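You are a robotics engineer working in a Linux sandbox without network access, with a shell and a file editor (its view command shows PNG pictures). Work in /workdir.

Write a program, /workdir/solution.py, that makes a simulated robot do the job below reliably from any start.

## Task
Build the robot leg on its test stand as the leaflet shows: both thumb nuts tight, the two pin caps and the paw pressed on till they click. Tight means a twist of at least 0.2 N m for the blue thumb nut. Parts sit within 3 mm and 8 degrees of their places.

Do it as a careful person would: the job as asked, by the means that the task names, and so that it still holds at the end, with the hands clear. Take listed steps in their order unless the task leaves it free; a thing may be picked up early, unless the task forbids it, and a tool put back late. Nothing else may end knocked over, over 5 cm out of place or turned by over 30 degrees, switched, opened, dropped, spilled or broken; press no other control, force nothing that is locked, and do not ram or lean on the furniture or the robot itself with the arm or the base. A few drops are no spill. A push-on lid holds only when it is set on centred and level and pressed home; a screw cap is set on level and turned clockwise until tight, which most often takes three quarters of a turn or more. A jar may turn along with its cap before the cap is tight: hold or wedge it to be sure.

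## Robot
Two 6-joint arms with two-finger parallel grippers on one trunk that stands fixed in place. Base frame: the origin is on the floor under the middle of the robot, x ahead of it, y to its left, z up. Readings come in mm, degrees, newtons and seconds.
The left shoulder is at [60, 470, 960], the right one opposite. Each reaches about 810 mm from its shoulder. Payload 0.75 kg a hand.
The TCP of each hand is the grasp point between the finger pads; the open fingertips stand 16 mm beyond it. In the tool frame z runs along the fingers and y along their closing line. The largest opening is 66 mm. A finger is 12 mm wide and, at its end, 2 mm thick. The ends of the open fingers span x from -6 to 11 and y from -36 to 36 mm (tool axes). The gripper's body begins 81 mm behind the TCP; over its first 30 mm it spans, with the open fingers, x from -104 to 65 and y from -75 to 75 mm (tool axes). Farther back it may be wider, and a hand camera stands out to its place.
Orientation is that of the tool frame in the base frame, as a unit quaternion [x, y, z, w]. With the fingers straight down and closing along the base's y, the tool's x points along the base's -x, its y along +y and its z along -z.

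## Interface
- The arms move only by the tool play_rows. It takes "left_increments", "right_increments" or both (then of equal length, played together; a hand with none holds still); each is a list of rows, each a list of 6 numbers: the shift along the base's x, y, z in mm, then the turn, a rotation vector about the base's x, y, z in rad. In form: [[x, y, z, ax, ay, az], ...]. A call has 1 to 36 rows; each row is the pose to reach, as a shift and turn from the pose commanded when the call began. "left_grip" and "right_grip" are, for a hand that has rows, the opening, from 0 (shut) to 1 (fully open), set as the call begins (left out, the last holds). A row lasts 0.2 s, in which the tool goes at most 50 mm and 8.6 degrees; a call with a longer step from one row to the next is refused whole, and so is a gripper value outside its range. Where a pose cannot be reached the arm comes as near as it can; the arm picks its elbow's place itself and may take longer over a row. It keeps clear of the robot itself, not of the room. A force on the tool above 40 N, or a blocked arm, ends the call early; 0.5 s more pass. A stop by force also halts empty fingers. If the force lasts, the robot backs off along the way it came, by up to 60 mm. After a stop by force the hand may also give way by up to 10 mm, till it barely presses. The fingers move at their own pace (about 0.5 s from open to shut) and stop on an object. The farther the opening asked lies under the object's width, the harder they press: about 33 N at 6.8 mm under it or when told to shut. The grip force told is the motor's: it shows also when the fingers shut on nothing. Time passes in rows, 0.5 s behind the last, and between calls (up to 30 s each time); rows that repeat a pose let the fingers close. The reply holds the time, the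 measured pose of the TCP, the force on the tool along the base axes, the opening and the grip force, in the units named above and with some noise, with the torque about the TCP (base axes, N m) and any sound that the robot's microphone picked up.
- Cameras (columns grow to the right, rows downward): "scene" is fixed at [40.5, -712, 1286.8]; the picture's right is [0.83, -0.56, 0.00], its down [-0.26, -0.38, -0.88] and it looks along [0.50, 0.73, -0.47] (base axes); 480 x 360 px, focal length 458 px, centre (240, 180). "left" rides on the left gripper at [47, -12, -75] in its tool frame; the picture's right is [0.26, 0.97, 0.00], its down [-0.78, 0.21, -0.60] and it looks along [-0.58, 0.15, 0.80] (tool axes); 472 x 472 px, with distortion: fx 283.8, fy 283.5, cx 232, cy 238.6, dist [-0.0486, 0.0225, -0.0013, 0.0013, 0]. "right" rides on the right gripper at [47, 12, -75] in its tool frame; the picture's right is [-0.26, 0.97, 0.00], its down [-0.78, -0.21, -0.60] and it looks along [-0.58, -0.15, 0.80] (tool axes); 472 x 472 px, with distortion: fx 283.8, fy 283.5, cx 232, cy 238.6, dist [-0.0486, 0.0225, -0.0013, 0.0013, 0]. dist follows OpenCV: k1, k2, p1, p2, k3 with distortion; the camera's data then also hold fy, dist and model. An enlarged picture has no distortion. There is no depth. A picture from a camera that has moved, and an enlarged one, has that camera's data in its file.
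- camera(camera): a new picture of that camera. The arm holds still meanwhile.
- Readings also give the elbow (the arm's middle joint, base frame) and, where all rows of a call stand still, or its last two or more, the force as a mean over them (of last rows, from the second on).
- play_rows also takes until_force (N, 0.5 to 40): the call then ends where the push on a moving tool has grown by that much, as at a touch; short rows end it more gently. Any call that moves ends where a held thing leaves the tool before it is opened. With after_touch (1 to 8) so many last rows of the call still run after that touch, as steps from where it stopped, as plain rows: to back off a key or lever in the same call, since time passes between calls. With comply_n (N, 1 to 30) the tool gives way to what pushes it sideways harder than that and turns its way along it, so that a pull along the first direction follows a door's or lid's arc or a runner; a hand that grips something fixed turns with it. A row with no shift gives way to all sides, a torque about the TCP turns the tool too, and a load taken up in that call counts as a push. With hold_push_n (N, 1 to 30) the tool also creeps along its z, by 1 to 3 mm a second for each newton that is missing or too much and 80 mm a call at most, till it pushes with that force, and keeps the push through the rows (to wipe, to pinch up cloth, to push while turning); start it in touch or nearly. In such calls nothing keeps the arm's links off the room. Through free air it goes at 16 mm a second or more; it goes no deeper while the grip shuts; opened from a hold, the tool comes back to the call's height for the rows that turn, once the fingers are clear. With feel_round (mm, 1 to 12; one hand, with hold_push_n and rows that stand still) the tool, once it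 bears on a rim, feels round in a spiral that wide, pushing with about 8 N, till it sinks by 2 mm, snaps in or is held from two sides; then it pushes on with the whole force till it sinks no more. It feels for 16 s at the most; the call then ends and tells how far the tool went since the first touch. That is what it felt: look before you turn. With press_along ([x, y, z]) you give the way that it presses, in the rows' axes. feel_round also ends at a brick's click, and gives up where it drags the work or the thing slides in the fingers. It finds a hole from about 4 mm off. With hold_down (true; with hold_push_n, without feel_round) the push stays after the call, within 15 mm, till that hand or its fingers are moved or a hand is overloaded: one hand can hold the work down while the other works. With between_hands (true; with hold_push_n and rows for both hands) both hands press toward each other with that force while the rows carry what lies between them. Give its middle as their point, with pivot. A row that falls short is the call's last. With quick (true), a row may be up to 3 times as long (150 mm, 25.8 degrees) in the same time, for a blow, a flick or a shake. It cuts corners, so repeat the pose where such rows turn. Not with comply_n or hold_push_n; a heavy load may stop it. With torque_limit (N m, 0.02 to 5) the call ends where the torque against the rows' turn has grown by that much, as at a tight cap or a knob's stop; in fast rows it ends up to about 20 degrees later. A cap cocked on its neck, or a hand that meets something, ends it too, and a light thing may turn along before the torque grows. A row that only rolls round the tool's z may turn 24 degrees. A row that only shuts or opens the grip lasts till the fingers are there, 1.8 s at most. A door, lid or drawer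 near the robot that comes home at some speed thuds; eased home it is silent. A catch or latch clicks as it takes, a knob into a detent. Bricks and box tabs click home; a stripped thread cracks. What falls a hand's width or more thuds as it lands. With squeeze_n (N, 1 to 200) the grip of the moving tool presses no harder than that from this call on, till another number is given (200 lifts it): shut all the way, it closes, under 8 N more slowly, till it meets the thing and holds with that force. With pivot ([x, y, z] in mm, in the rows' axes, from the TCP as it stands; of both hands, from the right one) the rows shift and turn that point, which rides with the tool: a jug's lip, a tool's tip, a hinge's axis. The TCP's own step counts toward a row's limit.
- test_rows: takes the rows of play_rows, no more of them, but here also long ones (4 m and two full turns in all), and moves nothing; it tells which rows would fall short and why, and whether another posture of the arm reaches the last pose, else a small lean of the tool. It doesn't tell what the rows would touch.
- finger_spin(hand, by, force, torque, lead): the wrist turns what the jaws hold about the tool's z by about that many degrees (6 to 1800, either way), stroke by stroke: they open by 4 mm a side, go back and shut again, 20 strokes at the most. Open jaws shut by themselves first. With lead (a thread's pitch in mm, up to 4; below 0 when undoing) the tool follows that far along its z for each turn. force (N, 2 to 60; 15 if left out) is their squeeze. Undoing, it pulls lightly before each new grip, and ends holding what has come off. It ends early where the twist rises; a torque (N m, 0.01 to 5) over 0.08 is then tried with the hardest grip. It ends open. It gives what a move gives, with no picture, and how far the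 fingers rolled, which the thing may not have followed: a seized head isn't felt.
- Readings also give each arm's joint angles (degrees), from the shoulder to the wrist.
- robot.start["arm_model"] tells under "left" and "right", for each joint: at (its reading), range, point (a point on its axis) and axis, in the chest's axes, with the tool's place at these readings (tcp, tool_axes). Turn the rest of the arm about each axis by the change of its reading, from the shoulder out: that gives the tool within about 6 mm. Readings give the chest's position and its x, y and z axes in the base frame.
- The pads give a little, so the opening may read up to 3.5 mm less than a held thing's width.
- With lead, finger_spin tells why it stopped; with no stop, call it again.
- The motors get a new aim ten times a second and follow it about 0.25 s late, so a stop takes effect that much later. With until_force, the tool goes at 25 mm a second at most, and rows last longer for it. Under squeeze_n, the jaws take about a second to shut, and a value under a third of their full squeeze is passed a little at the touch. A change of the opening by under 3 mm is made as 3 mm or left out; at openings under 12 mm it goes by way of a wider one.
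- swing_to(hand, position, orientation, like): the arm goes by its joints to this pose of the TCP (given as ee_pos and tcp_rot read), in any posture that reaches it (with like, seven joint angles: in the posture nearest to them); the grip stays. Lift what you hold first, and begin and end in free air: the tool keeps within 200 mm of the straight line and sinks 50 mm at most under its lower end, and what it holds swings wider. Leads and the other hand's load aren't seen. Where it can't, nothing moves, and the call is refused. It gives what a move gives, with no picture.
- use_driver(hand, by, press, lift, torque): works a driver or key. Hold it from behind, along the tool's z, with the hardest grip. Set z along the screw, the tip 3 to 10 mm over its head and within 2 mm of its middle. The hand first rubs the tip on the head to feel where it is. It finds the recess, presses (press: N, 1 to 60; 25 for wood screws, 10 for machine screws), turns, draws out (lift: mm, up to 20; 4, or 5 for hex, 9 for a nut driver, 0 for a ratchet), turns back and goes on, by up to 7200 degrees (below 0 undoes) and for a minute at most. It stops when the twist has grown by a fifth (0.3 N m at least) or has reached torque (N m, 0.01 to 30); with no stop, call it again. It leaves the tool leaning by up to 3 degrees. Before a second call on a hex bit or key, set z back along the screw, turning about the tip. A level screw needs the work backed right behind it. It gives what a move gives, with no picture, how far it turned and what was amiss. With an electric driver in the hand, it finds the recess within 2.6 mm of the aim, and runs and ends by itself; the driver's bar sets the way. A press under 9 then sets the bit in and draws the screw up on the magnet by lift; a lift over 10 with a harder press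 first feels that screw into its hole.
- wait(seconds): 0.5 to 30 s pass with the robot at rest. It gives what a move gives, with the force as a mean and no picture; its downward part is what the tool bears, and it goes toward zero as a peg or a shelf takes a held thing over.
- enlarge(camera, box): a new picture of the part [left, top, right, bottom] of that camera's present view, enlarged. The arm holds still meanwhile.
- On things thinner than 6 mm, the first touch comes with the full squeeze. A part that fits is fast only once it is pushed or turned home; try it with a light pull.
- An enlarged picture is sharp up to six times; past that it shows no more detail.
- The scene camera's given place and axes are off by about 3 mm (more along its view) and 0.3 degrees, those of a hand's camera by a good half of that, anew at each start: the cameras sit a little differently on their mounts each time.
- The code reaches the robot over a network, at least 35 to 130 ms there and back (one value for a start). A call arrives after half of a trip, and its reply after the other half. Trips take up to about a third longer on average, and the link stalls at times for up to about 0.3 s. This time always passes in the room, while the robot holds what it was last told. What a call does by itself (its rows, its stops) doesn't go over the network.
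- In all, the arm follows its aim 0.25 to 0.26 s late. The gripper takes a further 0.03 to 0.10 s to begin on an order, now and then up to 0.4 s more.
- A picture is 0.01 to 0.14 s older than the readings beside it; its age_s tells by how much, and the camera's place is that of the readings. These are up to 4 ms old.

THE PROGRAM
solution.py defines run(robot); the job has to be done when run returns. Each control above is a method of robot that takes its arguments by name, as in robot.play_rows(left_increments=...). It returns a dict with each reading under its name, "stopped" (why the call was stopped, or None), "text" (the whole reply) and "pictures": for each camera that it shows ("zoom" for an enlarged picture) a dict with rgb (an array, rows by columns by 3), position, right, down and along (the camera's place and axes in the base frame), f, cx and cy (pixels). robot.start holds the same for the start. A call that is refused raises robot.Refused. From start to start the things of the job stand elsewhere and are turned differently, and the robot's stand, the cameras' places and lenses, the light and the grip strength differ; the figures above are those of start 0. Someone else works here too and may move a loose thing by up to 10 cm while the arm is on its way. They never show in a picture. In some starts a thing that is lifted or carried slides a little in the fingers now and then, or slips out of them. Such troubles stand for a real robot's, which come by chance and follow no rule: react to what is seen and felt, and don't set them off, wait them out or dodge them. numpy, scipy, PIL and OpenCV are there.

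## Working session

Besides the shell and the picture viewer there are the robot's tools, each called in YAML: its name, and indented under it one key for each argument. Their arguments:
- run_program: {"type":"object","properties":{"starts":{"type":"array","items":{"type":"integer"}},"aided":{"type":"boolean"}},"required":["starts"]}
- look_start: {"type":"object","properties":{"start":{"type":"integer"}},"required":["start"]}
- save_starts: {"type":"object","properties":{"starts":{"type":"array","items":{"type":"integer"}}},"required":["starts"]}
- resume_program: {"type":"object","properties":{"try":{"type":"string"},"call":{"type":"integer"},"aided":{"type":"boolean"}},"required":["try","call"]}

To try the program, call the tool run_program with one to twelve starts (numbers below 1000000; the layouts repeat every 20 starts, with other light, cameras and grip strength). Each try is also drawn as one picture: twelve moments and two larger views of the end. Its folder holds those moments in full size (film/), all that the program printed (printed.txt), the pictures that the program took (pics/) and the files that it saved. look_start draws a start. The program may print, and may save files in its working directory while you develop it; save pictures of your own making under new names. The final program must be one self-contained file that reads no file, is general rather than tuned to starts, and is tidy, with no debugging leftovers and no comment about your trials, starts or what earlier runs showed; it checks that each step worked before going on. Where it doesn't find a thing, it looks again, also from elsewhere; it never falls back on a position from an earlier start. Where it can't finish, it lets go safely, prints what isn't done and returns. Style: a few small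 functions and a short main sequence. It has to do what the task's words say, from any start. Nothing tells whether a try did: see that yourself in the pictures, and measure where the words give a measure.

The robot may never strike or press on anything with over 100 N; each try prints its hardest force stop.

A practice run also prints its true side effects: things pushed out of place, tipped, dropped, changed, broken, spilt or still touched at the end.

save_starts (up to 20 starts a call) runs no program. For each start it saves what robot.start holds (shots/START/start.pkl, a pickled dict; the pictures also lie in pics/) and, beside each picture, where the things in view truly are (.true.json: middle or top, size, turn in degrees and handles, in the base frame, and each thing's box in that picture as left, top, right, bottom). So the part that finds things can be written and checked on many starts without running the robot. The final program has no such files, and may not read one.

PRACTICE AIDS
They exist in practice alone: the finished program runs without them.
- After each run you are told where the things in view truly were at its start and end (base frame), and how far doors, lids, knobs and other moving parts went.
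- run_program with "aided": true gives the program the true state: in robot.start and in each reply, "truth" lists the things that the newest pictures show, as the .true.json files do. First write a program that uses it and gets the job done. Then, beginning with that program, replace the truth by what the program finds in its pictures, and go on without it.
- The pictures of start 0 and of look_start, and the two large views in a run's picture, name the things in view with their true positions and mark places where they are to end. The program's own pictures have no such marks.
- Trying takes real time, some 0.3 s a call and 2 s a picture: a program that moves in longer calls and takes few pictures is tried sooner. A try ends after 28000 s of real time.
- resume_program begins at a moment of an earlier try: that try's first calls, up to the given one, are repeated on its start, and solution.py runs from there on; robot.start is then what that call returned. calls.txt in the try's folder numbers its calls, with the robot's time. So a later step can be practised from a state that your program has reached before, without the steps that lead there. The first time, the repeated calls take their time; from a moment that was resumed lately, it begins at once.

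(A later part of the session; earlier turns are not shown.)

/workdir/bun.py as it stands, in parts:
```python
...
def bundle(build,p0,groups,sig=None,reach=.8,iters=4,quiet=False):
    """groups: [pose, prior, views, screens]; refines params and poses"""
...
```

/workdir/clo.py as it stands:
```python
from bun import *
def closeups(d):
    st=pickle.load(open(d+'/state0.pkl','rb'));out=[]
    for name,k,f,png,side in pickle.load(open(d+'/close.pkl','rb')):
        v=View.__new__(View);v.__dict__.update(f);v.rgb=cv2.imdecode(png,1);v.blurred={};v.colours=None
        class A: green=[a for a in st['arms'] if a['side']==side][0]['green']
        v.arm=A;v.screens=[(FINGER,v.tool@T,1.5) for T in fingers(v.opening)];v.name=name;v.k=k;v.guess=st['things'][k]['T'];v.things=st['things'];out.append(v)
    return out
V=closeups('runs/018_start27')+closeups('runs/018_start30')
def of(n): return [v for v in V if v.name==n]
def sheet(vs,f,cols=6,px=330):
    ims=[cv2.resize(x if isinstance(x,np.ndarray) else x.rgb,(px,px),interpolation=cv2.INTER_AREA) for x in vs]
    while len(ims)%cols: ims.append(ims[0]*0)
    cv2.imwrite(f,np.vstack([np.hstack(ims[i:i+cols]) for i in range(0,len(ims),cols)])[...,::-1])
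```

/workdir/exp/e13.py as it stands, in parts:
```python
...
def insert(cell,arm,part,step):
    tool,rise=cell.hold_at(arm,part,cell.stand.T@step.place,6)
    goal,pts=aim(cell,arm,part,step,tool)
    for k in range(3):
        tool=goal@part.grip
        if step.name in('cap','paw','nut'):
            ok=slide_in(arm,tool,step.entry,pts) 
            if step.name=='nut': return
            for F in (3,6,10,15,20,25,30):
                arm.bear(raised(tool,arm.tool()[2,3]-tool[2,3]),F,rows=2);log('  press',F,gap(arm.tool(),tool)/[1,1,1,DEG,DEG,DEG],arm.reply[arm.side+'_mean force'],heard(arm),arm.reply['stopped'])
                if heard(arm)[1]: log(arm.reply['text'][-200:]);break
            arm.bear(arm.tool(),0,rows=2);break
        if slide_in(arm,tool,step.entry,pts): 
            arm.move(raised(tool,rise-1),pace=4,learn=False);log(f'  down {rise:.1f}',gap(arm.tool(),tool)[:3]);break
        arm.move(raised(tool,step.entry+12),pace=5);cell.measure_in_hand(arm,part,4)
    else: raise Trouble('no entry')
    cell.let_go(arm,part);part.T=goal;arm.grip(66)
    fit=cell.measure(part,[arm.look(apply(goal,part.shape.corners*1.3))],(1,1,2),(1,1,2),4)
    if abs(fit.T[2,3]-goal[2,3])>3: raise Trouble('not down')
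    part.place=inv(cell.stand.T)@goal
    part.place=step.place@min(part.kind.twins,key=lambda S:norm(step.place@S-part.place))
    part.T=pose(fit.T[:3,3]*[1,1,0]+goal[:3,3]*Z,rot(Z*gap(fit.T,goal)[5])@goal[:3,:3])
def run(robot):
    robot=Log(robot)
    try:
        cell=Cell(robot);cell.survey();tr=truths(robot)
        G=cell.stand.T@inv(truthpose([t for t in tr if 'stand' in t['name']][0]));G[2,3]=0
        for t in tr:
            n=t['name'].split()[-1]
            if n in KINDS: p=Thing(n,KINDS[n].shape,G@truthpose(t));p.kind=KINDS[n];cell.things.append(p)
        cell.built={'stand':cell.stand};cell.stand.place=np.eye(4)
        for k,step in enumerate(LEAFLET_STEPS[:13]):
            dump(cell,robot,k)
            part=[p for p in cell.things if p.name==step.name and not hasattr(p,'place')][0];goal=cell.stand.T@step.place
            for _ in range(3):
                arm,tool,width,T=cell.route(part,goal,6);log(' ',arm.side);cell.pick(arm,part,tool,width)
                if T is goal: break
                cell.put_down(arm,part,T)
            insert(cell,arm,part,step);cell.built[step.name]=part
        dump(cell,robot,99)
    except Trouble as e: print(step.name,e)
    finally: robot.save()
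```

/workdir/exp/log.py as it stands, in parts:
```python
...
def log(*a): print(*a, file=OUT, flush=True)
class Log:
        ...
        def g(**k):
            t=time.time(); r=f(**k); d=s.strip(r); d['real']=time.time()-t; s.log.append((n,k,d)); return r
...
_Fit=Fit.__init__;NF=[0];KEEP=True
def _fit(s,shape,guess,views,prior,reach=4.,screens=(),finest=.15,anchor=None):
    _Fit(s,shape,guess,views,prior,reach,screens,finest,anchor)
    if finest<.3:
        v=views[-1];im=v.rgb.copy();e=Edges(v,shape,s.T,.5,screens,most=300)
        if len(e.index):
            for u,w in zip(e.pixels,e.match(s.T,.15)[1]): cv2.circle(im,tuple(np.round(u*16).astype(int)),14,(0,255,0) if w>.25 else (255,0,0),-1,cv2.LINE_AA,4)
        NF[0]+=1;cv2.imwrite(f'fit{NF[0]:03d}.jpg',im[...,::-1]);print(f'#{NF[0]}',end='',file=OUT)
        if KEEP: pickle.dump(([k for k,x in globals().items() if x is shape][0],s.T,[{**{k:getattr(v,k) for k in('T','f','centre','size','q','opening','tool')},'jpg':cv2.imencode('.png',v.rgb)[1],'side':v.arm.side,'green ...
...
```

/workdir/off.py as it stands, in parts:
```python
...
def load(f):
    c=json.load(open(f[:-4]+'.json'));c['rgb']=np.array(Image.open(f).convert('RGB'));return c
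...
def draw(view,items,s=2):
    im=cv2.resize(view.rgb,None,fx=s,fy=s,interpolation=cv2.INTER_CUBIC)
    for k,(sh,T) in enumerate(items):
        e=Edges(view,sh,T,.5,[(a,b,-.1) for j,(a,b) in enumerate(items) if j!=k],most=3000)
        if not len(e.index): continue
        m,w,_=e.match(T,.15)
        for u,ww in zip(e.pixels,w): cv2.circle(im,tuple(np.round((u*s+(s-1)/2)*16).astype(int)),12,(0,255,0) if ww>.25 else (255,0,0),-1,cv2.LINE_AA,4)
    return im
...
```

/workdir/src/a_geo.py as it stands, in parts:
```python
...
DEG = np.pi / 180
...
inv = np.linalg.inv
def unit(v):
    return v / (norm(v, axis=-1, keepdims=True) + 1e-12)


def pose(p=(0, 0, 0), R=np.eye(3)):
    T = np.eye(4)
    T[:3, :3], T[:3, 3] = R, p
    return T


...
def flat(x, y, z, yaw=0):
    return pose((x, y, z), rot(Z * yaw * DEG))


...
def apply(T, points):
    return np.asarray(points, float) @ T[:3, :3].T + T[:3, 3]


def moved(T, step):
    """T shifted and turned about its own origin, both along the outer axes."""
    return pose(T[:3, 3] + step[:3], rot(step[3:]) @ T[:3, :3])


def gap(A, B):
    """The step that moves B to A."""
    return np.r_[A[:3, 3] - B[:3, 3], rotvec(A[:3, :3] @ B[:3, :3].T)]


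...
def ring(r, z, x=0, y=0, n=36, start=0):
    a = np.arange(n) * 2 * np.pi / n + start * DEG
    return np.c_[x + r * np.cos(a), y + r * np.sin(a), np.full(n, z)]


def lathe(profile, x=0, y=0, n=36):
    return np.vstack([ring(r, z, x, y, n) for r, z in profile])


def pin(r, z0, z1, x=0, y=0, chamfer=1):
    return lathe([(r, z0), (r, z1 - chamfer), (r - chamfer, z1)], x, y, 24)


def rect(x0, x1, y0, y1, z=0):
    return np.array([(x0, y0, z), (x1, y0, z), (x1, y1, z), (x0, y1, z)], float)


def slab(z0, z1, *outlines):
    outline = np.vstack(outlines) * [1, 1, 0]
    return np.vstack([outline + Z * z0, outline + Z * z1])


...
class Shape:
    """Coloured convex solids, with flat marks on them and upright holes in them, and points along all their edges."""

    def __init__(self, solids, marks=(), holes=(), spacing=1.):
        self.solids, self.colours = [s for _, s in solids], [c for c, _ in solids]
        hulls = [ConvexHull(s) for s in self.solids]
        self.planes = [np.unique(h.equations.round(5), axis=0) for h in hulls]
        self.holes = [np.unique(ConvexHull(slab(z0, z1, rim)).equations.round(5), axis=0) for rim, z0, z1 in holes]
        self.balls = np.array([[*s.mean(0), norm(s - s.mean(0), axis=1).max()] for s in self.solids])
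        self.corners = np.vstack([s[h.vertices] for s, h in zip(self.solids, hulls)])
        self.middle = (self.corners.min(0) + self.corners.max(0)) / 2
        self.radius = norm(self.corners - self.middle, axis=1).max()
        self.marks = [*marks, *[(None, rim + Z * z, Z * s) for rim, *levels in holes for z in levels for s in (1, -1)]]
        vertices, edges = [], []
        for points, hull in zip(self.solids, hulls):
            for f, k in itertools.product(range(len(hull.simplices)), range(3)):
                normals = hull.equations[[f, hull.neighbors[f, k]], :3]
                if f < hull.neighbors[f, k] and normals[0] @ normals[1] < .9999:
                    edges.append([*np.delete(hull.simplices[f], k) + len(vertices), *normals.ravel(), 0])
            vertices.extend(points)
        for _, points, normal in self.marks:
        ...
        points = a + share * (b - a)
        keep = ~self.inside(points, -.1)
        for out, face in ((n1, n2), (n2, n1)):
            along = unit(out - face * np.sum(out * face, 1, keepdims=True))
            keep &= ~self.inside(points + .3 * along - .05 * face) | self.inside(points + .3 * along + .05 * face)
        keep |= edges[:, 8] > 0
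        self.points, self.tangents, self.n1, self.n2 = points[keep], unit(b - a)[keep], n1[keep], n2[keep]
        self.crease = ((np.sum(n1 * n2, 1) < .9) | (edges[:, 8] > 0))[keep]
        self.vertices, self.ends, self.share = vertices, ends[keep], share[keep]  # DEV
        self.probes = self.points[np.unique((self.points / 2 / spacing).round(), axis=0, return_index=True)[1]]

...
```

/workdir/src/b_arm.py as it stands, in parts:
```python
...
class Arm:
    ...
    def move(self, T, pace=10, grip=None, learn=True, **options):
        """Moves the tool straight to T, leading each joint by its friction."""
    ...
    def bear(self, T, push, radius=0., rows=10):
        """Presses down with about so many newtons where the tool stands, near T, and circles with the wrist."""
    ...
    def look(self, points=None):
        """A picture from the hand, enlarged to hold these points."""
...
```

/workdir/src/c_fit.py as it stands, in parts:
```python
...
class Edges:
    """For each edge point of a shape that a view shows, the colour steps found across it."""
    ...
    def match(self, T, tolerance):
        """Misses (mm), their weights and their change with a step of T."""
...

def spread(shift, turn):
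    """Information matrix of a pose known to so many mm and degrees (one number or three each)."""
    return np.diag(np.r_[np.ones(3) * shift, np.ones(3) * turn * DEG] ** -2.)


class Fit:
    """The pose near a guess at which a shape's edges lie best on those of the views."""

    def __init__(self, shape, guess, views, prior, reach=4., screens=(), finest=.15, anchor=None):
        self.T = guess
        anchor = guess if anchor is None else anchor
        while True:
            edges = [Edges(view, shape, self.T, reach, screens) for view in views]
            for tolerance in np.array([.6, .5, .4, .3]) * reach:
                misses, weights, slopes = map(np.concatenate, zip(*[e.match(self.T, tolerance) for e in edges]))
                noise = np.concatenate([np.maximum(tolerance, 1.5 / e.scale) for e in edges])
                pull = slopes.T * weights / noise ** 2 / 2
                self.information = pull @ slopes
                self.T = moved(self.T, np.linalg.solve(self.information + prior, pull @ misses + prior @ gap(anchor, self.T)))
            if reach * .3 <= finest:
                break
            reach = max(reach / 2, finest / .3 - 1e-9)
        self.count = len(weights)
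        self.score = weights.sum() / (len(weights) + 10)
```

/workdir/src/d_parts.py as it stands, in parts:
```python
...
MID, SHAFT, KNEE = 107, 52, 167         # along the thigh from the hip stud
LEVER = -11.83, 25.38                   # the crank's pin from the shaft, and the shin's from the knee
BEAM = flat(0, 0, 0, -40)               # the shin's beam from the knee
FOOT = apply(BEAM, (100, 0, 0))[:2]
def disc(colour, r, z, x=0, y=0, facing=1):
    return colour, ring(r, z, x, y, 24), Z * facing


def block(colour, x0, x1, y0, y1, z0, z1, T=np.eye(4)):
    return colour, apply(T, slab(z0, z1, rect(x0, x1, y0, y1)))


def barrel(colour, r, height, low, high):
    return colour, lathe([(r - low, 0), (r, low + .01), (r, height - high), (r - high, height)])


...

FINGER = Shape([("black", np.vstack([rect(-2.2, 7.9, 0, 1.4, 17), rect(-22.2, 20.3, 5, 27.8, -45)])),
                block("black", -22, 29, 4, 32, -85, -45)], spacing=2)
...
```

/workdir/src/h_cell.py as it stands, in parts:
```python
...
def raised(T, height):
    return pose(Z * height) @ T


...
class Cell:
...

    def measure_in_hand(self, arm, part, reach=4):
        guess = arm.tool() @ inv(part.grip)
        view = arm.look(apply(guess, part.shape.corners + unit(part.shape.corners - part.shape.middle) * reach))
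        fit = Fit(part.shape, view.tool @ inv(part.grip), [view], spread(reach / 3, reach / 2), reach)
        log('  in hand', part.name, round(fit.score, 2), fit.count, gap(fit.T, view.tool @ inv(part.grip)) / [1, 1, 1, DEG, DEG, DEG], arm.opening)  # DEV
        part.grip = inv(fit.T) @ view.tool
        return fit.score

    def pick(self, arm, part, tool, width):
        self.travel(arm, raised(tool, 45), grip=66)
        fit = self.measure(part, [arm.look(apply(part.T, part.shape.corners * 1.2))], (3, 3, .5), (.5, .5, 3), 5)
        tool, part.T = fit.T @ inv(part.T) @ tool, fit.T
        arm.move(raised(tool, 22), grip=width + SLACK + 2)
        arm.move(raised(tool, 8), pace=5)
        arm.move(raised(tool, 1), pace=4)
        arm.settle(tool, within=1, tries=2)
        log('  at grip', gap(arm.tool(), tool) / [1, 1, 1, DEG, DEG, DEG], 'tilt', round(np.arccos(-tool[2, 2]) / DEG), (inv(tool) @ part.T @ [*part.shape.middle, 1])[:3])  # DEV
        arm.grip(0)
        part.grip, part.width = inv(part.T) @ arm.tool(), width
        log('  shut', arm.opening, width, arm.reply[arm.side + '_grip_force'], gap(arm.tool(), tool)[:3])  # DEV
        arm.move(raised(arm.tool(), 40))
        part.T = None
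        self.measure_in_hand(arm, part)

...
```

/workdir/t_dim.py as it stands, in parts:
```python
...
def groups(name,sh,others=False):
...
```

View /workdir/v/a.png

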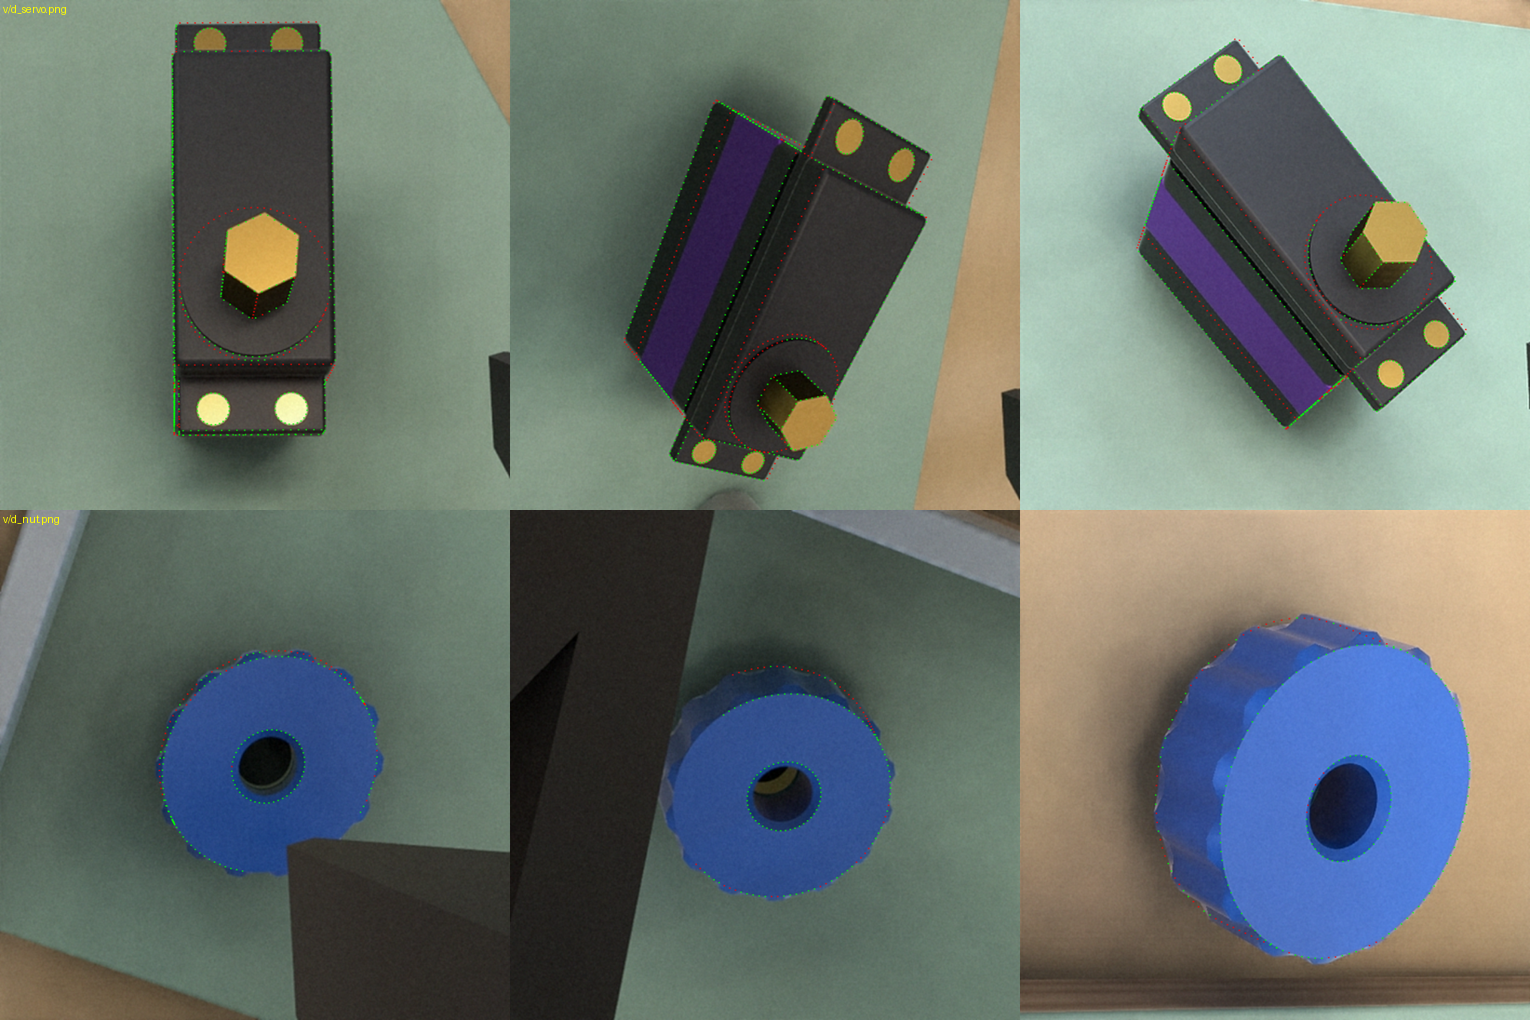

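```bash
cd /workdir && python - <<'EOF'
import re
s=open('src/a_geo.py').read()
s=s.replace('''self.holes = [np.unique(ConvexHull(slab(z0, z1, rim)).equations.round(5), axis=0) for rim, z0, z1 in holes]''','''self.holes = [np.unique(ConvexHull(np.vstack(rims)).equations.round(5), axis=0) for rims in holes]''')
s=s.replace('''*[(None, rim + Z * z, Z * s) for rim, *levels in holes for z in levels for s in (1, -1)]]''','''*[(None, rim, Z * s) for rims in holes for rim in rims for s in (1, -1)]]''')
s=s.replace('''"""Coloured convex solids, with flat marks on them and upright holes in them, and points along all their edges."""''','''"""Coloured convex solids with flat marks and with holes (two rims each), and points along all their edges."""''')
open('src/a_geo.py','w').write(s)
s=open('src/d_parts.py').read()
a=s.index('FORK = ');b=s.index('FINGER = ')
s=s[:a].rstrip('\n')+'''


def bore(r, z0, z1, x=0, n=24, start=0):
    return [ring(r, z, x, 0, n, start) for z in (z0, z1)]


FORK = flat(KNEE, 0, 0) @ BEAM
STAND = Shape([("black", slab(0, 10, *[ring(10, 0, x, y) for x in (-8, 252) for y in (-75, 41)])),
               *[(None, slab(10, 38, ring(8, 0, x))) for x in (0, MID)],
               *[(None, pin(3, 38, 84, x)) for x in (0, MID)],
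               *[("grey", slab(10, z, ring(6, 0, x + LEVER[0], LEVER[1]))) for x, z in ((SHAFT, 55), (KNEE, 48))],
               block("grey", 67.2, 108.6, -13.3, 13.3, 10, 48, FORK),
               *[block("grey", 67.2, 79, 9 * s, 13.3 * s, 48, 55, FORK) for s in (1, -1)]],
              [("white", rect(12, 112, -73.7, -60.5, 10), Z)], spacing=2)
BOARD = Shape([block("green", -125, 125, -140, 140, 0, 11), block("grey", -125, 125, 134, 140, 11, 26.7)], spacing=3)
LEAFLET = Shape([("white", np.vstack([rect(0, 150, -210, 210), rect(148, 150, -210, 210, 260)]))], spacing=5)
LEAFLET_FOOT = Shape([block("white", 0, 60, -210, 210, 0, 1), block("wood", -25, 0, -210, 210, 0, 1)], spacing=20)
FRAME = Shape([("slate", slab(0, 8, ring(14, 0), ring(14, 0, KNEE), rect(42, 72, -17.5, 17.5))),
               (None, pin(3.95, 8, 33.8, KNEE, chamfer=1.2))], [],
              [bore(3.35, 0, 8), bore(3.35, 0, 8, MID), [rect(21.65, 62.35, -10.35, 10.35, z) for z in (0, 8)]], 1.5)
ROD = Shape([("orange", slab(0, 6, ring(7, 0), ring(7, 0, KNEE - SHAFT)))], [],
            [bore(3.35, 0, 6, x) for x in (0, KNEE - SHAFT)], 1.5)
COVER = Shape([("white", slab(0, 6, ring(12.5, 0), ring(12.5, 0, KNEE)))], [],
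              [bore(r, 0, 6, x) for r, x in ((3.35, 0), (3.35, MID), (4.35, KNEE))], 1.5)
SHIN = Shape([("grey", slab(0, 15, ring(16, 0))), ("grey", slab(0, 15, ring(12.1, 0), ring(7, 0, *LEVER))),
              ("grey", apply(BEAM, slab(0, 15, rect(0, .1, -13.1, 13.1), rect(54.9, 55, -8.25, 8.25)))),
              block("grey", 54, 100, -8.25, 8.25, 0, 15, BEAM), ("grey", slab(0, 15, ring(11, 0, *FOOT))),
              (None, pin(3, 15, 28, *LEVER)), (None, pin(4, 15, 25, *FOOT))], [], [bore(11.15, 0, 15, n=36)], 1.5)
SERVO = Shape([block("black", -19.77, 19.77, -9.9, 9.9, 0, 34.3), block("black", -26.7, 26.7, -9.3, 9.3, 27.2, 29.7),
               ("black", slab(34.3, 35.7, ring(9.3, 0, 10))), ("brass", slab(35.7, 43.7, ring(4.62, 0, 10, n=6, start=-5)))],
              [*[disc("brass", 2.07, 29.7, 23.9 * s, 5 * t) for s in (1, -1) for t in (1, -1)],
               *[("purple", rect(-19.7, 19.7, 9, 23, 9.9 * s)[:, [0, 2, 1]], s * Y) for s in (1, -1)],
               *[("purple", rect(-9.9, 9.9, 9, 23, 19.77 * s)[:, [2, 0, 1]], s * X) for s in (1, -1)]])
CRANK = Shape([("orange", slab(0, 8, ring(9.5, 0), ring(7, 0, *LEVER))), (None, pin(3, 8, 21, *LEVER))], [],
              [bore(4.85, 0, 8, n=6, start=-5)])
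BEARING = Shape([barrel(None, 11, 7, .7, .7)],
                [disc(colour, r, z, facing=s) for z, s in ((7, 1), (0, -1)) for colour, r in (("blue", 9.3), (None, 6))],
                [bore(4.1, 0, 7)])
SPACER = Shape([barrel(None, 7.5, 20, .7, .7)], [], [bore(3.3, 0, 20)])
CAP = Shape([barrel("white", 8, 10.5, 0, 1.5)], [disc(None, 3.2, 0, facing=-1)])
NUT = Shape([("blue", lathe([(12.7, 5.3), (12.2, 14.9)])), ("brass", slab(0, 5.3, ring(7, 0)))],
            [disc(None, 3.3, 0, facing=-1)], [[ring(3.3, 14.1), ring(4.15, 14.9)]])
PAW = Shape([("black", lathe([(15.9, 0), (16, 13.3), (13, 17.5)]))], [disc("black", 4.2, 0, facing=-1)])

'''+s[b:]
open('src/d_parts.py','w').write(s)
EOF
cat > t_dim3.py <<'EOF'
from t_dim import *
def hole(r,z0,z1,x=0,y=0,n=24,s=0): return [ring(r,z,x,y,n,s) for z in (z0,z1)]
def servo(l0=9,l1=23):
    return Shape(list(zip(SERVO.colours,SERVO.solids)),[*SERVO.marks[:4],*[("purple", rect(-19.7, 19.7, l0, l1, 9.9 * s)[:, [0, 2, 1]], s * Y) for s in (1, -1)],*[("purple", rect(-9.9,9.9, l0, l1, 19.77 * s)[:, [2, 0, 1]], s * X) for s in (1, -1)]])
def crank(rx=4.85,ph=-3): return Shape(list(zip(CRANK.colours,CRANK.solids)),(),[hole(rx,0,8,n=6,s=ph)])
def stand(a=67.2,b=108.6,w=13.3,h=48,c=79,wi=9,h2=55,x0=-8,x1=252,y0=-75,y1=41,r=10):
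    return Shape([("black", slab(0, 10, *[ring(r, 0, x, y) for x in (x0,x1) for y in (y0,y1)])),*list(zip(STAND.colours,STAND.solids))[1:7],block("grey", a,b,-w,w, 10, h, FORK),*[block("grey", a,c, wi * s, w * s, h,h2, FORK) for s in (1, -1)]])
for n in sys.argv[1:]:
    f=globals()[n];p0={k:v.default for k,v in inspect.signature(f).parameters.items()}
    G=groups(n,f());p=bundle(f,p0,G,dict(ph=10),reach=1.5 if n=='servo' else .8)
    if n=='stand': sheet([draw(g[2][0],[(f(**p),g[0])],2) for g in [G[i] for i in (12,13,31)]],f'v/a.png',3,500)
EOF
python t_dim3.py servo crank stand; python - <<'EOF'
import pickle
for s in range(20):
    t=pickle.load(open(f'/workdir/shots/{s}/tr.pkl','rb'));t=t.values() if isinstance(t,dict) else t
    print(s,' '.join(f"{x['name'].split()[-1]}:{x['tilt']:.0f}@{x['centre'][2]-740:.0f}" for x in t if x.get('tilt',0)>2 and 'leaf' not in x['name']),end=' | ')
EOF
```

```text
servo z 751.61 servo z 752.69 12 score 0.49 l0=8.20(0.13) l1=21.50(0.15)
crank z 751.8 crank z 751.68 12 score 0.66 rx=4.80(0.02) ph=-4.94(0.78)
stand z 739.64 stand z 739.79 36 score 0.61 a=67.11(0.14) b=108.91(0.16) w=13.45(0.03) h=47.26(0.09) c=79.16(0.16) wi=9.07(0.03) h2=55.80(0.10) x0=-8.15(0.24) x1=251.71(0.26) y0=-74.88(0.25) y1=41.06(0.23) r=9.97(0.23)
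0 spacer:90@7 paw:33@16 | 1  | 2 cap:180@5 paw:41@16 | 3 bearing:56@10 | 4 bearing:180@3 spacer:90@7 | 5 spacer:90@7 paw:30@15 | 6 spacer:90@7 | 7  | 8 crank:32@18 paw:24@14 | 9 cap:180@5 | 10  | 11 paw:180@9 | 12 crank:24@18 bearing:44@9 spacer:90@7 paw:25@15 | 13 crank:17@16 cap:180@5 | 14 nut:55@11 | 15  | 16 crank:30@19 bearing:44@10 paw:33@16 | 17 cap:90@8 paw:31@16 | 18  | 19 servo:75@25 bearing:180@3 cap:90@8 | 
```

View /workdir/v/a.png

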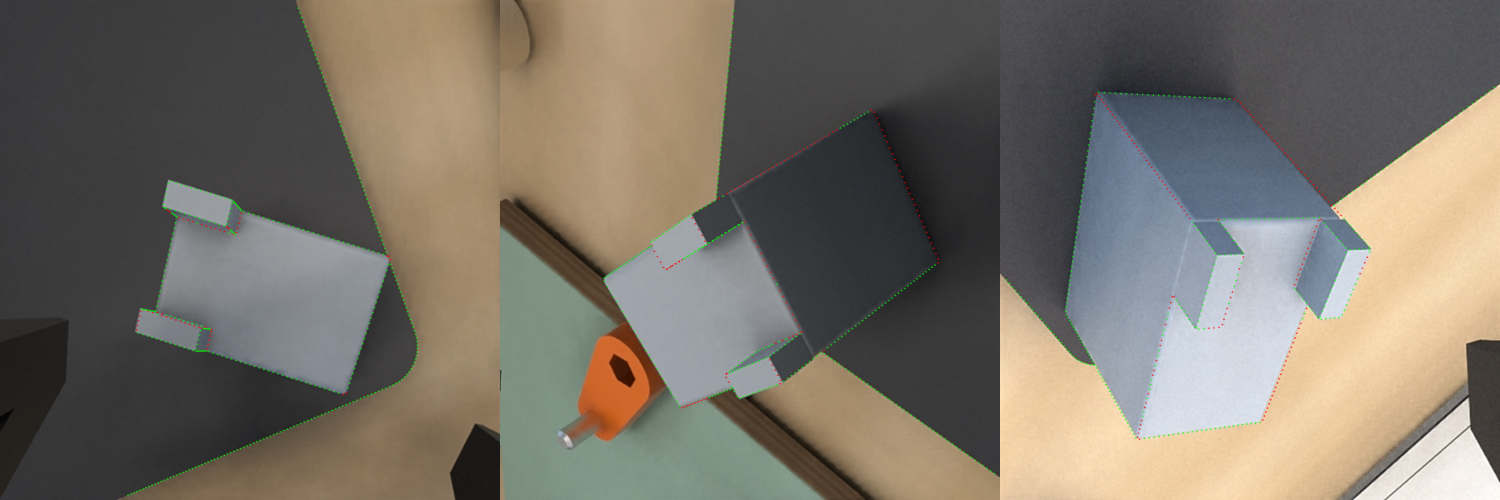

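```bash
cd /workdir && python - <<'EOF'
s=open('src/d_parts.py').read()
s=s.replace('block("grey", 67.2, 108.6, -13.3, 13.3, 10, 48, FORK)','block("grey", 67, 109, -13.45, 13.45, 10, 47.6, FORK)').replace('block("grey", 67.2, 79, 9 * s, 13.3 * s, 48, 55, FORK)','block("grey", 67, 79, 9 * s, 13.45 * s, 47.6, 55.9, FORK)')
s=s.replace('19.7, 9, 23,','19.7, 8, 21.5,').replace('9.9, 9, 23,','9.9, 8, 21.5,').replace('bore(4.85','bore(4.8')
open('src/d_parts.py','w').write(s)
s=open('src/c_fit.py').read()
a=s.index('def spread')
s=s[:a]+'''def spread(shift, turn):
    """Information matrix of a pose known to so many mm and degrees (one number or three each)."""
    return np.diag(np.r_[np.ones(3) * shift, np.ones(3) * turn * DEG] ** -2.)


class Fit:
    """The pose near a guess at which a shape's edges lie best on those of the views.

    The prior tells how well the guess is known, about the origin and along the axes of a frame.
    """

    def __init__(self, shape, guess, views, prior, reach=4., screens=(), finest=.15, frame=None):
        frame = pose(apply(guess, shape.middle)) if frame is None else frame
        lever = np.eye(6)
        lever[:3, 3:] = np.cross(np.eye(3), frame[:3, 3] - guess[:3, 3]).T
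        lever = np.kron(np.eye(2), frame[:3, :3].T) @ lever
        prior, self.T = lever.T @ prior @ lever, guess
        while True:
            edges = [Edges(view, shape, self.T, reach, screens) for view in views]
            for tolerance in np.array([.6, .5, .4, .3]) * reach:
                misses, weights, slopes = map(np.concatenate, zip(*[e.match(self.T, tolerance) for e in edges]))
                noise = np.concatenate([np.maximum(tolerance, 1.5 / e.scale) for e in edges])
                pull = slopes.T * weights / noise ** 2 / 2
                self.information = pull @ slopes
                self.T = moved(self.T, np.linalg.solve(self.information + prior, pull @ misses + prior @ gap(guess, self.T)))
            if reach * .3 <= finest:
                break
            reach = max(reach / 2, finest / .3 - 1e-9)
        self.count = len(weights)
        self.score = weights.sum() / (len(weights) + 10)
'''
open('src/c_fit.py','w').write(s)
s=open('exp/log.py').read()
s=s.replace('finest=.15,anchor=None','finest=.15,frame=None').replace('finest,anchor)','finest,frame)')
open('exp/log.py','w').write(s)
s=open('src/a_geo.py').read()
s=s.replace("        self.vertices, self.ends, self.share = vertices, ends[keep], share[keep]  # DEV\n","")
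open('src/a_geo.py','w').write(s)

s=open('src/h_cell.py').read()
a=s.index('    def measure_in_hand');b=s.index('    def pick')
s=s[:a]+'''    def measure_in_hand(self, arm, part, reach=4):
        """Sees how the part sits in the fingers, where it can slide and tip but not turn sideways."""
        guess = arm.tool() @ inv(part.grip)
        view = arm.look(apply(guess, part.shape.corners + unit(part.shape.corners - part.shape.middle) * reach))
        guess = view.tool @ inv(part.grip)
        fit = Fit(part.shape, guess, [view], spread((reach / 2, 1, reach / 2), (.7, reach / 3, 1.5)), reach, frame=view.tool @ pose(Z * 12))
        log('  in hand', part.name, round(fit.score, 2), fit.count, gap(inv(view.tool) @ fit.T, inv(part.grip)) / [1, 1, 1, DEG, DEG, DEG], arm.opening)  # DEV
        part.grip = inv(fit.T) @ view.tool
        return fit.score

'''+s[b:]
open('src/h_cell.py','w').write(s)
s=open('src/i_build.py').read()
s+='''

def lower(arm, tool, points, floor):
    """Lowers a part along its guides in short steps, and shakes it where it sticks."""
    offset = (apply(arm.tool(), points) - apply(tool, points)).mean(0)
    tool, height, stuck = pose(offset * [1, 1, 0]) @ tool, offset[2], 0
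    while height > floor + .8 and stuck < 3:
        arm.move(raised(tool, max(height - 8, floor - 1.5)), pace=3, learn=False)
        before, height = height, (apply(arm.tool(), points) - apply(tool, points))[:, 2].mean()
        log('   lower', (apply(arm.tool(), points) - apply(tool, points)).ravel(), gap(arm.tool(), tool)[3:] / DEG, arm.reply.get(arm.side + '_force'))  # DEV
        if height > max(before - 2.5, floor + .8):
            stuck += 1
            arm.bear(raised(tool, height), 1 + stuck, .6 * stuck)
            height = (apply(arm.tool(), points) - apply(tool, points))[:, 2].mean()
            log('   shake', (apply(arm.tool(), points) - apply(tool, points)).ravel())  # DEV
'''
open('src/i_build.py','w').write(s)
s=open('exp/e13.py').read()
s=s.replace("arm.move(raised(tool,rise-1),pace=4,learn=False);log(f'  down {rise:.1f}',gap(arm.tool(),tool)[:3]);break","lower(arm,tool,pts,rise);cell.measure_in_hand(arm,part,4);log(f'  down {rise:.1f}',gap(arm.tool()@inv(part.grip),goal)/[1,1,1,DEG,DEG,DEG]);break")
s=s.replace("(1,1,2),(1,1,2),4)","(.7,.7,3),(2,2,2),5)")
s=s.replace("LEAFLET_STEPS[:13]","LEAFLET_STEPS[:12]")
open('exp/e13.py','w').write(s)
EOF
./mk e13
```

```text
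(no output)
```

run_program:
  starts: [21,30,35,38]
  aided: true

```text
start 21: the program ran to its end; ended at 524 s after 269 calls; force stops 0; side effects: none; picture: runs/019_start21/film.png
truly, at the start (base frame, mm): leg test stand middle [477.0, 41.0, 782.0], turned -1.0 degrees; dark thigh frame middle [348.0, 420.0, 776.0], turned -94.0 degrees; purple knee servo middle [385.0, -98.0, 773.0], turned -143.0 degrees; orange crank middle [475.0, -144.0, 761.0], turned -58.0 degrees; small knee bearing middle [491.0, -213.0, 754.0], turned 115.0 degrees; small knee bearing middle [304.0, -62.0, 743.0], turned 165.0 degrees; pale shin middle [537.0, 403.0, 765.0], turned -54.0 degrees; orange link rod middle [406.0, 415.0, 762.0], turned -94.0 degrees; aluminium spacer middle [318.0, -249.0, 761.0], turned -108.0 degrees; aluminium spacer middle [470.0, -96.0, 761.0], turned 89.0 degrees; white thigh cover middle [462.0, 411.0, 762.0], turned -94.0 degrees; white pin cap middle [357.0, -172.0, 756.0], turned 108.0 degrees; white pin cap middle [319.0, -285.0, 756.0], turned -19.0 degrees; blue thumb nut middle [610.0, -64.0, 747.0], turned -162.0 degrees; blue thumb nut middle [562.0, -189.0, 758.0], turned -102.0 degrees; black rubber paw middle [495.0, -290.0, 760.0], turned 139.0 degrees
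truly, at the end (base frame, mm): leg test stand middle [477.0, 41.0, 782.0], turned -1.0 degrees; dark thigh frame middle [439.0, 59.0, 795.0], turned -2.0 degrees; purple knee servo middle [397.0, 60.0, 781.0], turned -2.0 degrees; orange crank middle [403.0, 71.0, 805.0], turned -1.0 degrees; small knee bearing middle [304.0, -62.0, 743.0], turned 165.0 degrees; pale shin middle [557.0, 34.0, 802.0], turned -1.0 degrees; orange link rod middle [406.0, 415.0, 762.0], turned -94.0 degrees; aluminium spacer middle [318.0, -249.0, 761.0], turned -108.0 degrees; aluminium spacer middle [470.0, -96.0, 761.0], turned 89.0 degrees; white thigh cover middle [462.0, 411.0, 762.0], turned -94.0 degrees; white pin cap middle [357.0, -172.0, 756.0], turned 108.0 degrees; white pin cap middle [319.0, -285.0, 756.0], turned -19.0 degrees; blue thumb nut middle [562.0, -189.0, 758.0], turned -102.0 degrees; black rubber paw middle [495.0, -290.0, 760.0], turned 139.0 degrees; leg leaflet middle [735.0, 100.0, 873.0], turned -90.0 degrees; leg fittings board middle [455.0, -195.0, 753.0], turned -90.0 degrees
bearing no entry

start 30: the program ran to its end; ended at 375 s after 197 calls; force stops 0; side effects: none; picture: runs/019_start30/film.png
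truly, at the start (base frame, mm): leg test stand middle [395.0, 67.0, 782.0], turned -19.0 degrees; dark thigh frame middle [349.0, 331.0, 776.0], turned -87.0 degrees; purple knee servo middle [373.0, -251.0, 773.0], turned 39.0 degrees; orange crank middle [428.0, -169.0, 761.0], turned 34.0 degrees; small knee bearing middle [322.0, -89.0, 743.0], turned -21.0 degrees; pale shin middle [538.0, 338.0, 765.0], turned -47.0 degrees; orange link rod middle [407.0, 333.0, 762.0], turned -87.0 degrees; aluminium spacer middle [498.0, -265.0, 761.0], turned 23.0 degrees; aluminium spacer middle [501.0, -223.0, 761.0], turned -90.0 degrees; white thigh cover middle [463.0, 337.0, 762.0], turned -87.0 degrees; white pin cap middle [498.0, -146.0, 756.0], turned 126.0 degrees; white pin cap middle [545.0, -381.0, 745.0], turned 164.0 degrees; blue thumb nut middle [534.0, -102.0, 747.0], turned -51.0 degrees; blue thumb nut middle [639.0, -247.0, 747.0], turned 34.0 degrees; black rubber paw middle [364.0, -328.0, 760.0], turned 121.0 degrees; leg fittings board middle [455.0, -245.0, 753.0], turned -90.0 degrees
truly, at the end (base frame, mm): leg test stand middle [395.0, 67.0, 782.0], turned -19.0 degrees; dark thigh frame middle [365.0, 95.0, 798.0], turned -19.0 degrees; purple knee servo middle [300.0, -29.0, 762.0], turned 149.0 degrees; orange crank middle [329.0, 94.0, 760.0], turned -36.0 degrees; small knee bearing middle [443.0, 67.0, 785.0], turned 118.0 degrees; pale shin middle [538.0, 338.0, 765.0], turned -47.0 degrees; orange link rod middle [407.0, 333.0, 762.0], turned -87.0 degrees; aluminium spacer middle [498.0, -265.0, 761.0], turned 23.0 degrees; aluminium spacer middle [501.0, -223.0, 761.0], turned -90.0 degrees; white thigh cover middle [463.0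, 337.0, 762.0], turned -87.0 degrees; white pin cap middle [498.0, -146.0, 756.0], turned 126.0 degrees; white pin cap middle [545.0, -381.0, 745.0], turned 164.0 degrees; blue thumb nut middle [534.0, -102.0, 747.0], turned -51.0 degrees; blue thumb nut middle [639.0, -247.0, 747.0], turned 34.0 degrees; black rubber paw middle [364.0, -328.0, 760.0], turned 121.0 degrees; leg leaflet middle [732.0, 46.0, 873.0], turned -91.0 degrees
bearing not down

start 35: the program ran to its end; ended at 370 s after 198 calls; force stops 0; side effects: none; picture: runs/019_start35/film.png
truly, at the start (base frame, mm): leg test stand middle [489.0, 105.0, 782.0], turned -90.0 degrees; dark thigh frame middle [355.0, 418.0, 776.0], turned -91.0 degrees; purple knee servo middle [481.0, -168.0, 773.0], turned 32.0 degrees; orange crank middle [337.0, -154.0, 761.0], turned -160.0 degrees; small knee bearing middle [457.0, -222.0, 754.0], turned -167.0 degrees; small knee bearing middle [426.0, -102.0, 754.0], turned 67.0 degrees; pale shin middle [545.0, 411.0, 765.0], turned -51.0 degrees; orange link rod middle [413.0, 416.0, 762.0], turned -91.0 degrees; aluminium spacer middle [326.0, -106.0, 761.0], turned -174.0 degrees; aluminium spacer middle [374.0, -43.0, 750.0], turned -115.0 degrees; white thigh cover middle [469.0, 415.0, 762.0], turned -91.0 degrees; white pin cap middle [329.0, -6.0, 745.0], turned 179.0 degrees; white pin cap middle [317.0, -288.0, 756.0], turned 78.0 degrees; blue thumb nut middle [535.0, -89.0, 758.0], turned -65.0 degrees; blue thumb nut middle [617.0, -238.0, 747.0], turned 106.0 degrees; black rubber paw middle [438.0, -303.0, 760.0], turned -67.0 degrees
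truly, at the end (base frame, mm): leg test stand middle [489.0, 105.0, 782.0], turned -90.0 degrees; dark thigh frame middle [507.0, 142.0, 798.0], turned -90.0 degrees; purple knee servo middle [505.0, 185.0, 788.0], turned -90.0 degrees; orange crank middle [519.0, 178.0, 811.0], turned -90.0 degrees; small knee bearing middle [507.0, 60.0, 785.0], turned -59.0 degrees; small knee bearing middle [426.0, -102.0, 754.0], turned 67.0 degrees; pale shin middle [545.0, 411.0, 765.0], turned -51.0 degrees; orange link rod middle [413.0, 416.0, 762.0], turned -91.0 degrees; aluminium spacer middle [326.0, -106.0, 761.0], turned -174.0 degrees; aluminium spacer middle [374.0, -43.0, 750.0], turned -115.0 degrees; white thigh cover middle [469.0, 415.0, 762.0], turned -91.0 degrees; white pin cap middle [329.0, -6.0, 745.0], turned 179.0 degrees; white pin cap middle [317.0, -288.0, 756.0], turned 78.0 degrees; blue thumb nut middle [535.0, -89.0, 758.0], turned -65.0 degrees; blue thumb nut middle [617.0, -238.0, 747.0], turned 106.0 degrees; black rubber paw middle [438.0, -303.0, 760.0], turned -67.0 degrees
bearing not down

start 38: the program ran to its end; ended at 493 s after 246 calls; force stops 0; side effects: none; picture: runs/019_start38/film.png
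truly, at the start (base frame, mm): leg test stand middle [519.0, 81.0, 782.0], turned -16.0 degrees; dark thigh frame middle [402.0, 378.0, 776.0], turned -98.0 degrees; purple knee servo middle [372.0, -147.0, 773.0], turned 41.0 degrees; orange crank middle [432.0, -236.0, 761.0], turned 1.0 degrees; small knee bearing middle [479.0, -170.0, 754.0], turned 17.0 degrees; small knee bearing middle [564.0, -130.0, 754.0], turned 87.0 degrees; pale shin middle [589.0, 349.0, 765.0], turned -58.0 degrees; orange link rod middle [459.0, 369.0, 762.0], turned -98.0 degrees; aluminium spacer middle [511.0, -117.0, 761.0], turned -108.0 degrees; aluminium spacer middle [348.0, -52.0, 750.0], turned -59.0 degrees; white thigh cover middle [515.0, 362.0, 762.0], turned -98.0 degrees; white pin cap middle [374.0, -197.0, 756.0], turned -167.0 degrees; white pin cap middle [467.0, -343.0, 756.0], turned 173.0 degrees; blue thumb nut middle [611.0, -169.0, 758.0], turned 161.0 degrees; blue thumb nut middle [639.0, -255.0, 758.0], turned -130.0 degrees; black rubber paw middle [392.0, -318.0, 760.0], turned -29.0 degrees
truly, at the end (base frame, mm): leg test stand middle [519.0, 81.0, 782.0], turned -16.0 degrees; dark thigh frame middle [487.0, 107.0, 797.0], turned -16.0 degrees; purple knee servo middle [446.0, 119.0, 787.0], turned -15.0 degrees; orange crank middle [517.0, -265.0, 761.0], turned 1.0 degrees; small knee bearing middle [567.0, 85.0, 785.0], turned -151.0 degrees; small knee bearing middle [564.0, -130.0, 754.0], turned 87.0 degrees; pale shin middle [589.0, 349.0, 765.0], turned -58.0 degrees; orange link rod middle [459.0, 369.0, 762.0], turned -98.0 degrees; aluminium spacer middle [511.0, -117.0, 761.0], turned -108.0 degrees; aluminium spacer middle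 [348.0, -52.0, 750.0], turned -59.0 degrees; white thigh cover middle [515.0, 362.0, 762.0], turned -98.0 degrees; white pin cap middle [374.0, -197.0, 756.0], turned -167.0 degrees; white pin cap middle [467.0, -343.0, 756.0], turned 173.0 degrees; blue thumb nut middle [611.0, -169.0, 758.0], turned 161.0 degrees; blue thumb nut middle [639.0, -255.0, 758.0], turned -130.0 degrees; black rubber paw middle [392.0, -318.0, 760.0], turned -29.0 degrees
bearing not down
```

```bash
cd /workdir && ./sh 019_start30 0 2 130; echo; ./sh 019_start35 0 2 130 | grep -v "measure\|route"
```

```text
STATE 0 call 55
route frame [0.1] [0.03 inf]
 left
#1 measure frame 0.51 274 [0.96 0.4 0.03 0.03 -0.07 -0.17]
 at grip [-0.3 -0.3 -0.35 -0.28 -0.16 0.11] tilt 10 [-17.9 0. -6.78]
 shut 33.9 35.0 31.0 [-1.01 -0.11 -0.44]
#2 in hand frame 0.67 460 [1.14 -2.44 0. 0.36 0.15 -0.49] 33.9
#3 in hand frame 0.6 458 [0.01 0.01 -0.06 0.07 0. 0.04] 33.9
#4 measure stand 0.65 153 [0.14 -0.24 -0.07 -0.03 -0.01 -0.]
#5 measure stand 0.67 177 [0.2 -0.07 0.03 -0. 0. -0.08]
 guides [0.12 -0.19 -0.07 0.15 -0.21 0.02]
 settled [-0.88 0.78 48.81 -0.96 0.56 48.41] [0.14 0.18 -0.12] [4.9, -5.4, -2.1]
 r0.5 [-0.01 0.65 42.16 -0.08 0.44 41.54] [0.16 0.3 -0.12] [-0.1, 0.2, 1.2]
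 lower [0.25 0.18 33.56 0.14 -0.15 33.41] [0.01 0.08 -0.19] [0.5, 0.0, 1.0]
 lower [-0.3 0. 25.65 -0.31 -0.04 25.53] [0.03 0.06 -0.02] [0.3, 0.0, 2.1]
 lower [-0.36 0.15 18.34 -0.37 0.12 17.8] [0.08 0.28 -0.02] [-1.7, -0.5, 1.8]
 lower [-0.4 0.03 8.75 -0.37 0.1 8.66] [0.06 0.03 0.04] [1.3, -0.3, 1.0]
 lower [-0.59 -0.1 0.54 -0.55 0.02 0.47] [0.07 0.02 0.07] [-1.2, -2.0, 1.8]
#6 in hand frame 0.56 462 [0.01 0.02 0.01 -0.02 0.05 0.01] 33.9
 down 0.0 [-0.66 0.52 0.53 0.09 0.06 0.05]
#7 measure frame 0.65 263 [0.1 0.63 0.21 0.42 -0.09 0.]
STATE 1 call 87
route servo [inf 3. 3. 3. 3. 3. 3. 3. 3. 5.1 3. 3. 3.] [1.83 inf]
 right
#8 measure servo 0.49 368 [-0.81 0.15 0.56 -0.47 -0.36 -0.58]
 at grip [0.21 -0.83 0.93 0.16 0.04 -0.36] tilt 1 [3. 0. 13.15]
 shut 19.1 19.8 30.9 [0.22 -0.94 0.62]
#9 in hand servo 0.45 251 [0.2 -0.17 -0.17 -0.43 0.09 0.38] 19.1
 down [1.33 2.65 1.33 0.42 -0.35 0.26]
route servo [1.8] [1.83 inf]
 left
#10 measure servo 0.09 373 [-0.43 0.09 -0.02 -0.17 -0.06 -0.46]
 at grip [1.51 -3.17 9.12 -0.8 -0.43 0.03] tilt 0 [3. 0. 20.15]
 shut 0.0 19.8 22.6 [2.52 -3.16 9.11]
#11 in hand servo 0.19 310 [-0.27 1.1 0.03 -0.02 -0.3 0.01] 0.0
#12 in hand servo 0.19 308 [0.02 1.59 -0.27 0.24 -0.3 0.93] 0.0
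#13 measure frame 0.53 232 [-0.48 0.15 0.16 -0. 0.03 -0.03]
#14 measure frame 0.6 194 [-0.51 0.17 0.1 -0. 0.01 -0.07]
 guides [-0.25 0.57 0.12 -0.3 0.53 0.07]
 settled [0.17 0.6 30.24 0.18 0.64 30.32] [0.07 -0.15 0.05] [2.7, -5.3, -1.1]
 r0.5 [-1. 0.68 21.05 -0.95 0.83 20.98] [0.12 0.06 0.22] [-0.2, -0.2, 1.7]
 lower [0.04 -0.16 11.66 0.07 -0.07 11.62] [0.02 0.06 0.13] [0.3, -0.6, 1.7]
 lower [-0.11 0.17 2.27 -0.08 0.28 2.24] [0.03 0.04 0.16] [0.2, -1.1, 3.2]
 lower [-0.08 0.28 -2.52 -0.04 0.41 -2.55] [0.04 0.03 0.18] [0.4, -0.3, 2.5]
#15 in hand servo 0.19 309 [-0.03 0.14 1.96 -2.12 -0.07 -0.85] 0.0
 down 0.0 [-1.03 1.28 -4.5 2.05 -0.71 0.98]
#16 measure servo 0.28 358 [-1.44 0.65 -2.63 1.4 0.23 0.17]
STATE 2 call 136

STATE 0 call 55
 left
 at grip [-0.38 0.07 0.8 -0.22 -0.12 0.19] tilt 0 [-15.5 -0. -2.9]
 shut 33.8 35.0 33.2 [-0.38 0.28 0.5]
#2 in hand frame 0.7 456 [1.29 -1.58 -0.46 -0.04 0.15 -0.39] 33.8
#3 in hand frame 0.52 456 [0.02 0.05 0.02 -0.05 -0.01 0.03] 33.8
 guides [0.3 0.27 0.07 0.36 -0.03 0.02]
 settled [0.01 -0.05 48.94 -0.29 -0.05 48.77] [0.09 0.01 -0.16] [7.6, -5.4, -2.0]
 r0.5 [-0.25 0.44 42.87 -0.43 0.44 43.1] [-0.12 -0.26 -0.09] [0.4, -0.6, 1.8]
 lower [-0.14 0.35 35.87 -0.24 0.35 35.8] [0.04 -0.1 -0.05] [0.9, -0.9, 1.1]
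 lower [-0.65 0.98 28.72 -0.34 0.98 28.91] [-0.1 -0.12 0.17] [-0.7, 0.5, 1.2]
 lower [-0.05 0.12 22.32 0.6 0.12 22.21] [0.06 0.05 0.35] [-7.9, 5.8, 1.1]
 lower [-0.28 0.08 14.65 -0.11 0.08 14.79] [-0.08 -0.14 0.09] [0.3, -0.4, 1.3]
 lower [-0.15 0.19 7.36 0.1 0.18 7.33] [0.02 -0.06 0.13] [-1.4, 0.8, 2.2]
 lower [-0.42 0.59 0.77 -0.4 0.59 0.57] [0.1 0.01 0.01] [-0.7, 0.9, 2.5]
#6 in hand frame 0.51 456 [-0.01 -0.02 -0.03 0.06 -0.01 0.01] 33.8
 down 0.0 [-0.79 1.1 0.8 0.1 0.07 -0.]
STATE 1 call 86
 right
 at grip [0.2 -0.02 -0.49 -0.09 0.05 -0.02] tilt 10 [2.45 -0. 13.1]
 shut 19.0 19.8 33.5 [0.49 -0.03 -0.53]
#9 in hand servo 0.28 278 [0.15 -0.15 -0.44 -0.05 -0.22 -0.18] 19.0
 down [1.09 2.41 1.54 0.58 -0.26 0.16]
 left
 at grip [-0.74 0.24 -1.06 0.13 0.34 0.03] tilt 1 [3. 0. 20.15]
 shut 19.2 19.8 33.1 [-0.74 0.34 -1.16]
#11 in hand servo 0.16 490 [0.58 -0.49 -0.39 -0.67 -0.1 -1.72] 19.2
#12 in hand servo 0.16 491 [0.62 0.2 0.9 -0.35 0.53 0.16] 19.2
 guides [-0.03 0.03 0.26 -0.16 0.07 0.27]
 settled [-1.12 1.38 29.77 -1.22 1.38 29.55] [0.32 0.09 -0.14] [2.2, -0.4, 1.1]
 r0.5 [0.48 0.19 26.29 0.63 0.19 26.44] [-0.23 -0.18 0.22] [-2.5, 2.2, 7.4]
 r1 [2.08 -1.22 26.37 1.98 -1.22 26.31] [0.09 -0.16 -0.14] [-1.8, 2.6, 2.0]
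 r1.4 [0.83 -2.45 23.73 0.93 -2.45 24.05] [-0.47 -0.11 0.15] [3.5, -3.0, 4.3]
 lower [0.53 -0.58 19.92 0.63 -0.58 20.01] [-0.13 -0.09 0.15] [-9.0, 6.0, 2.7]
 lower [0.17 -0.67 13.17 0.42 -0.67 13.14] [0.05 -0.08 0.35] [-0.2, 0.0, 3.2]
 lower [0.13 -0.45 6.02 0.3 -0.45 6.22] [-0.29 0.21 0.23] [-2.9, 1.1, 3.8]
 lower [0.02 -0.67 4.61 0.13 -0.67 4.74] [-0.19 -0.03 0.17] [0.0, -0.4, 4.1]
#15 in hand servo 0.17 491 [0.93 0.07 2.34 0.14 1.96 0.93] 19.2
 down 4.9 [1.02 -2.3 2.33 1.76 0.03 -0.8]
STATE 2 call 136
```

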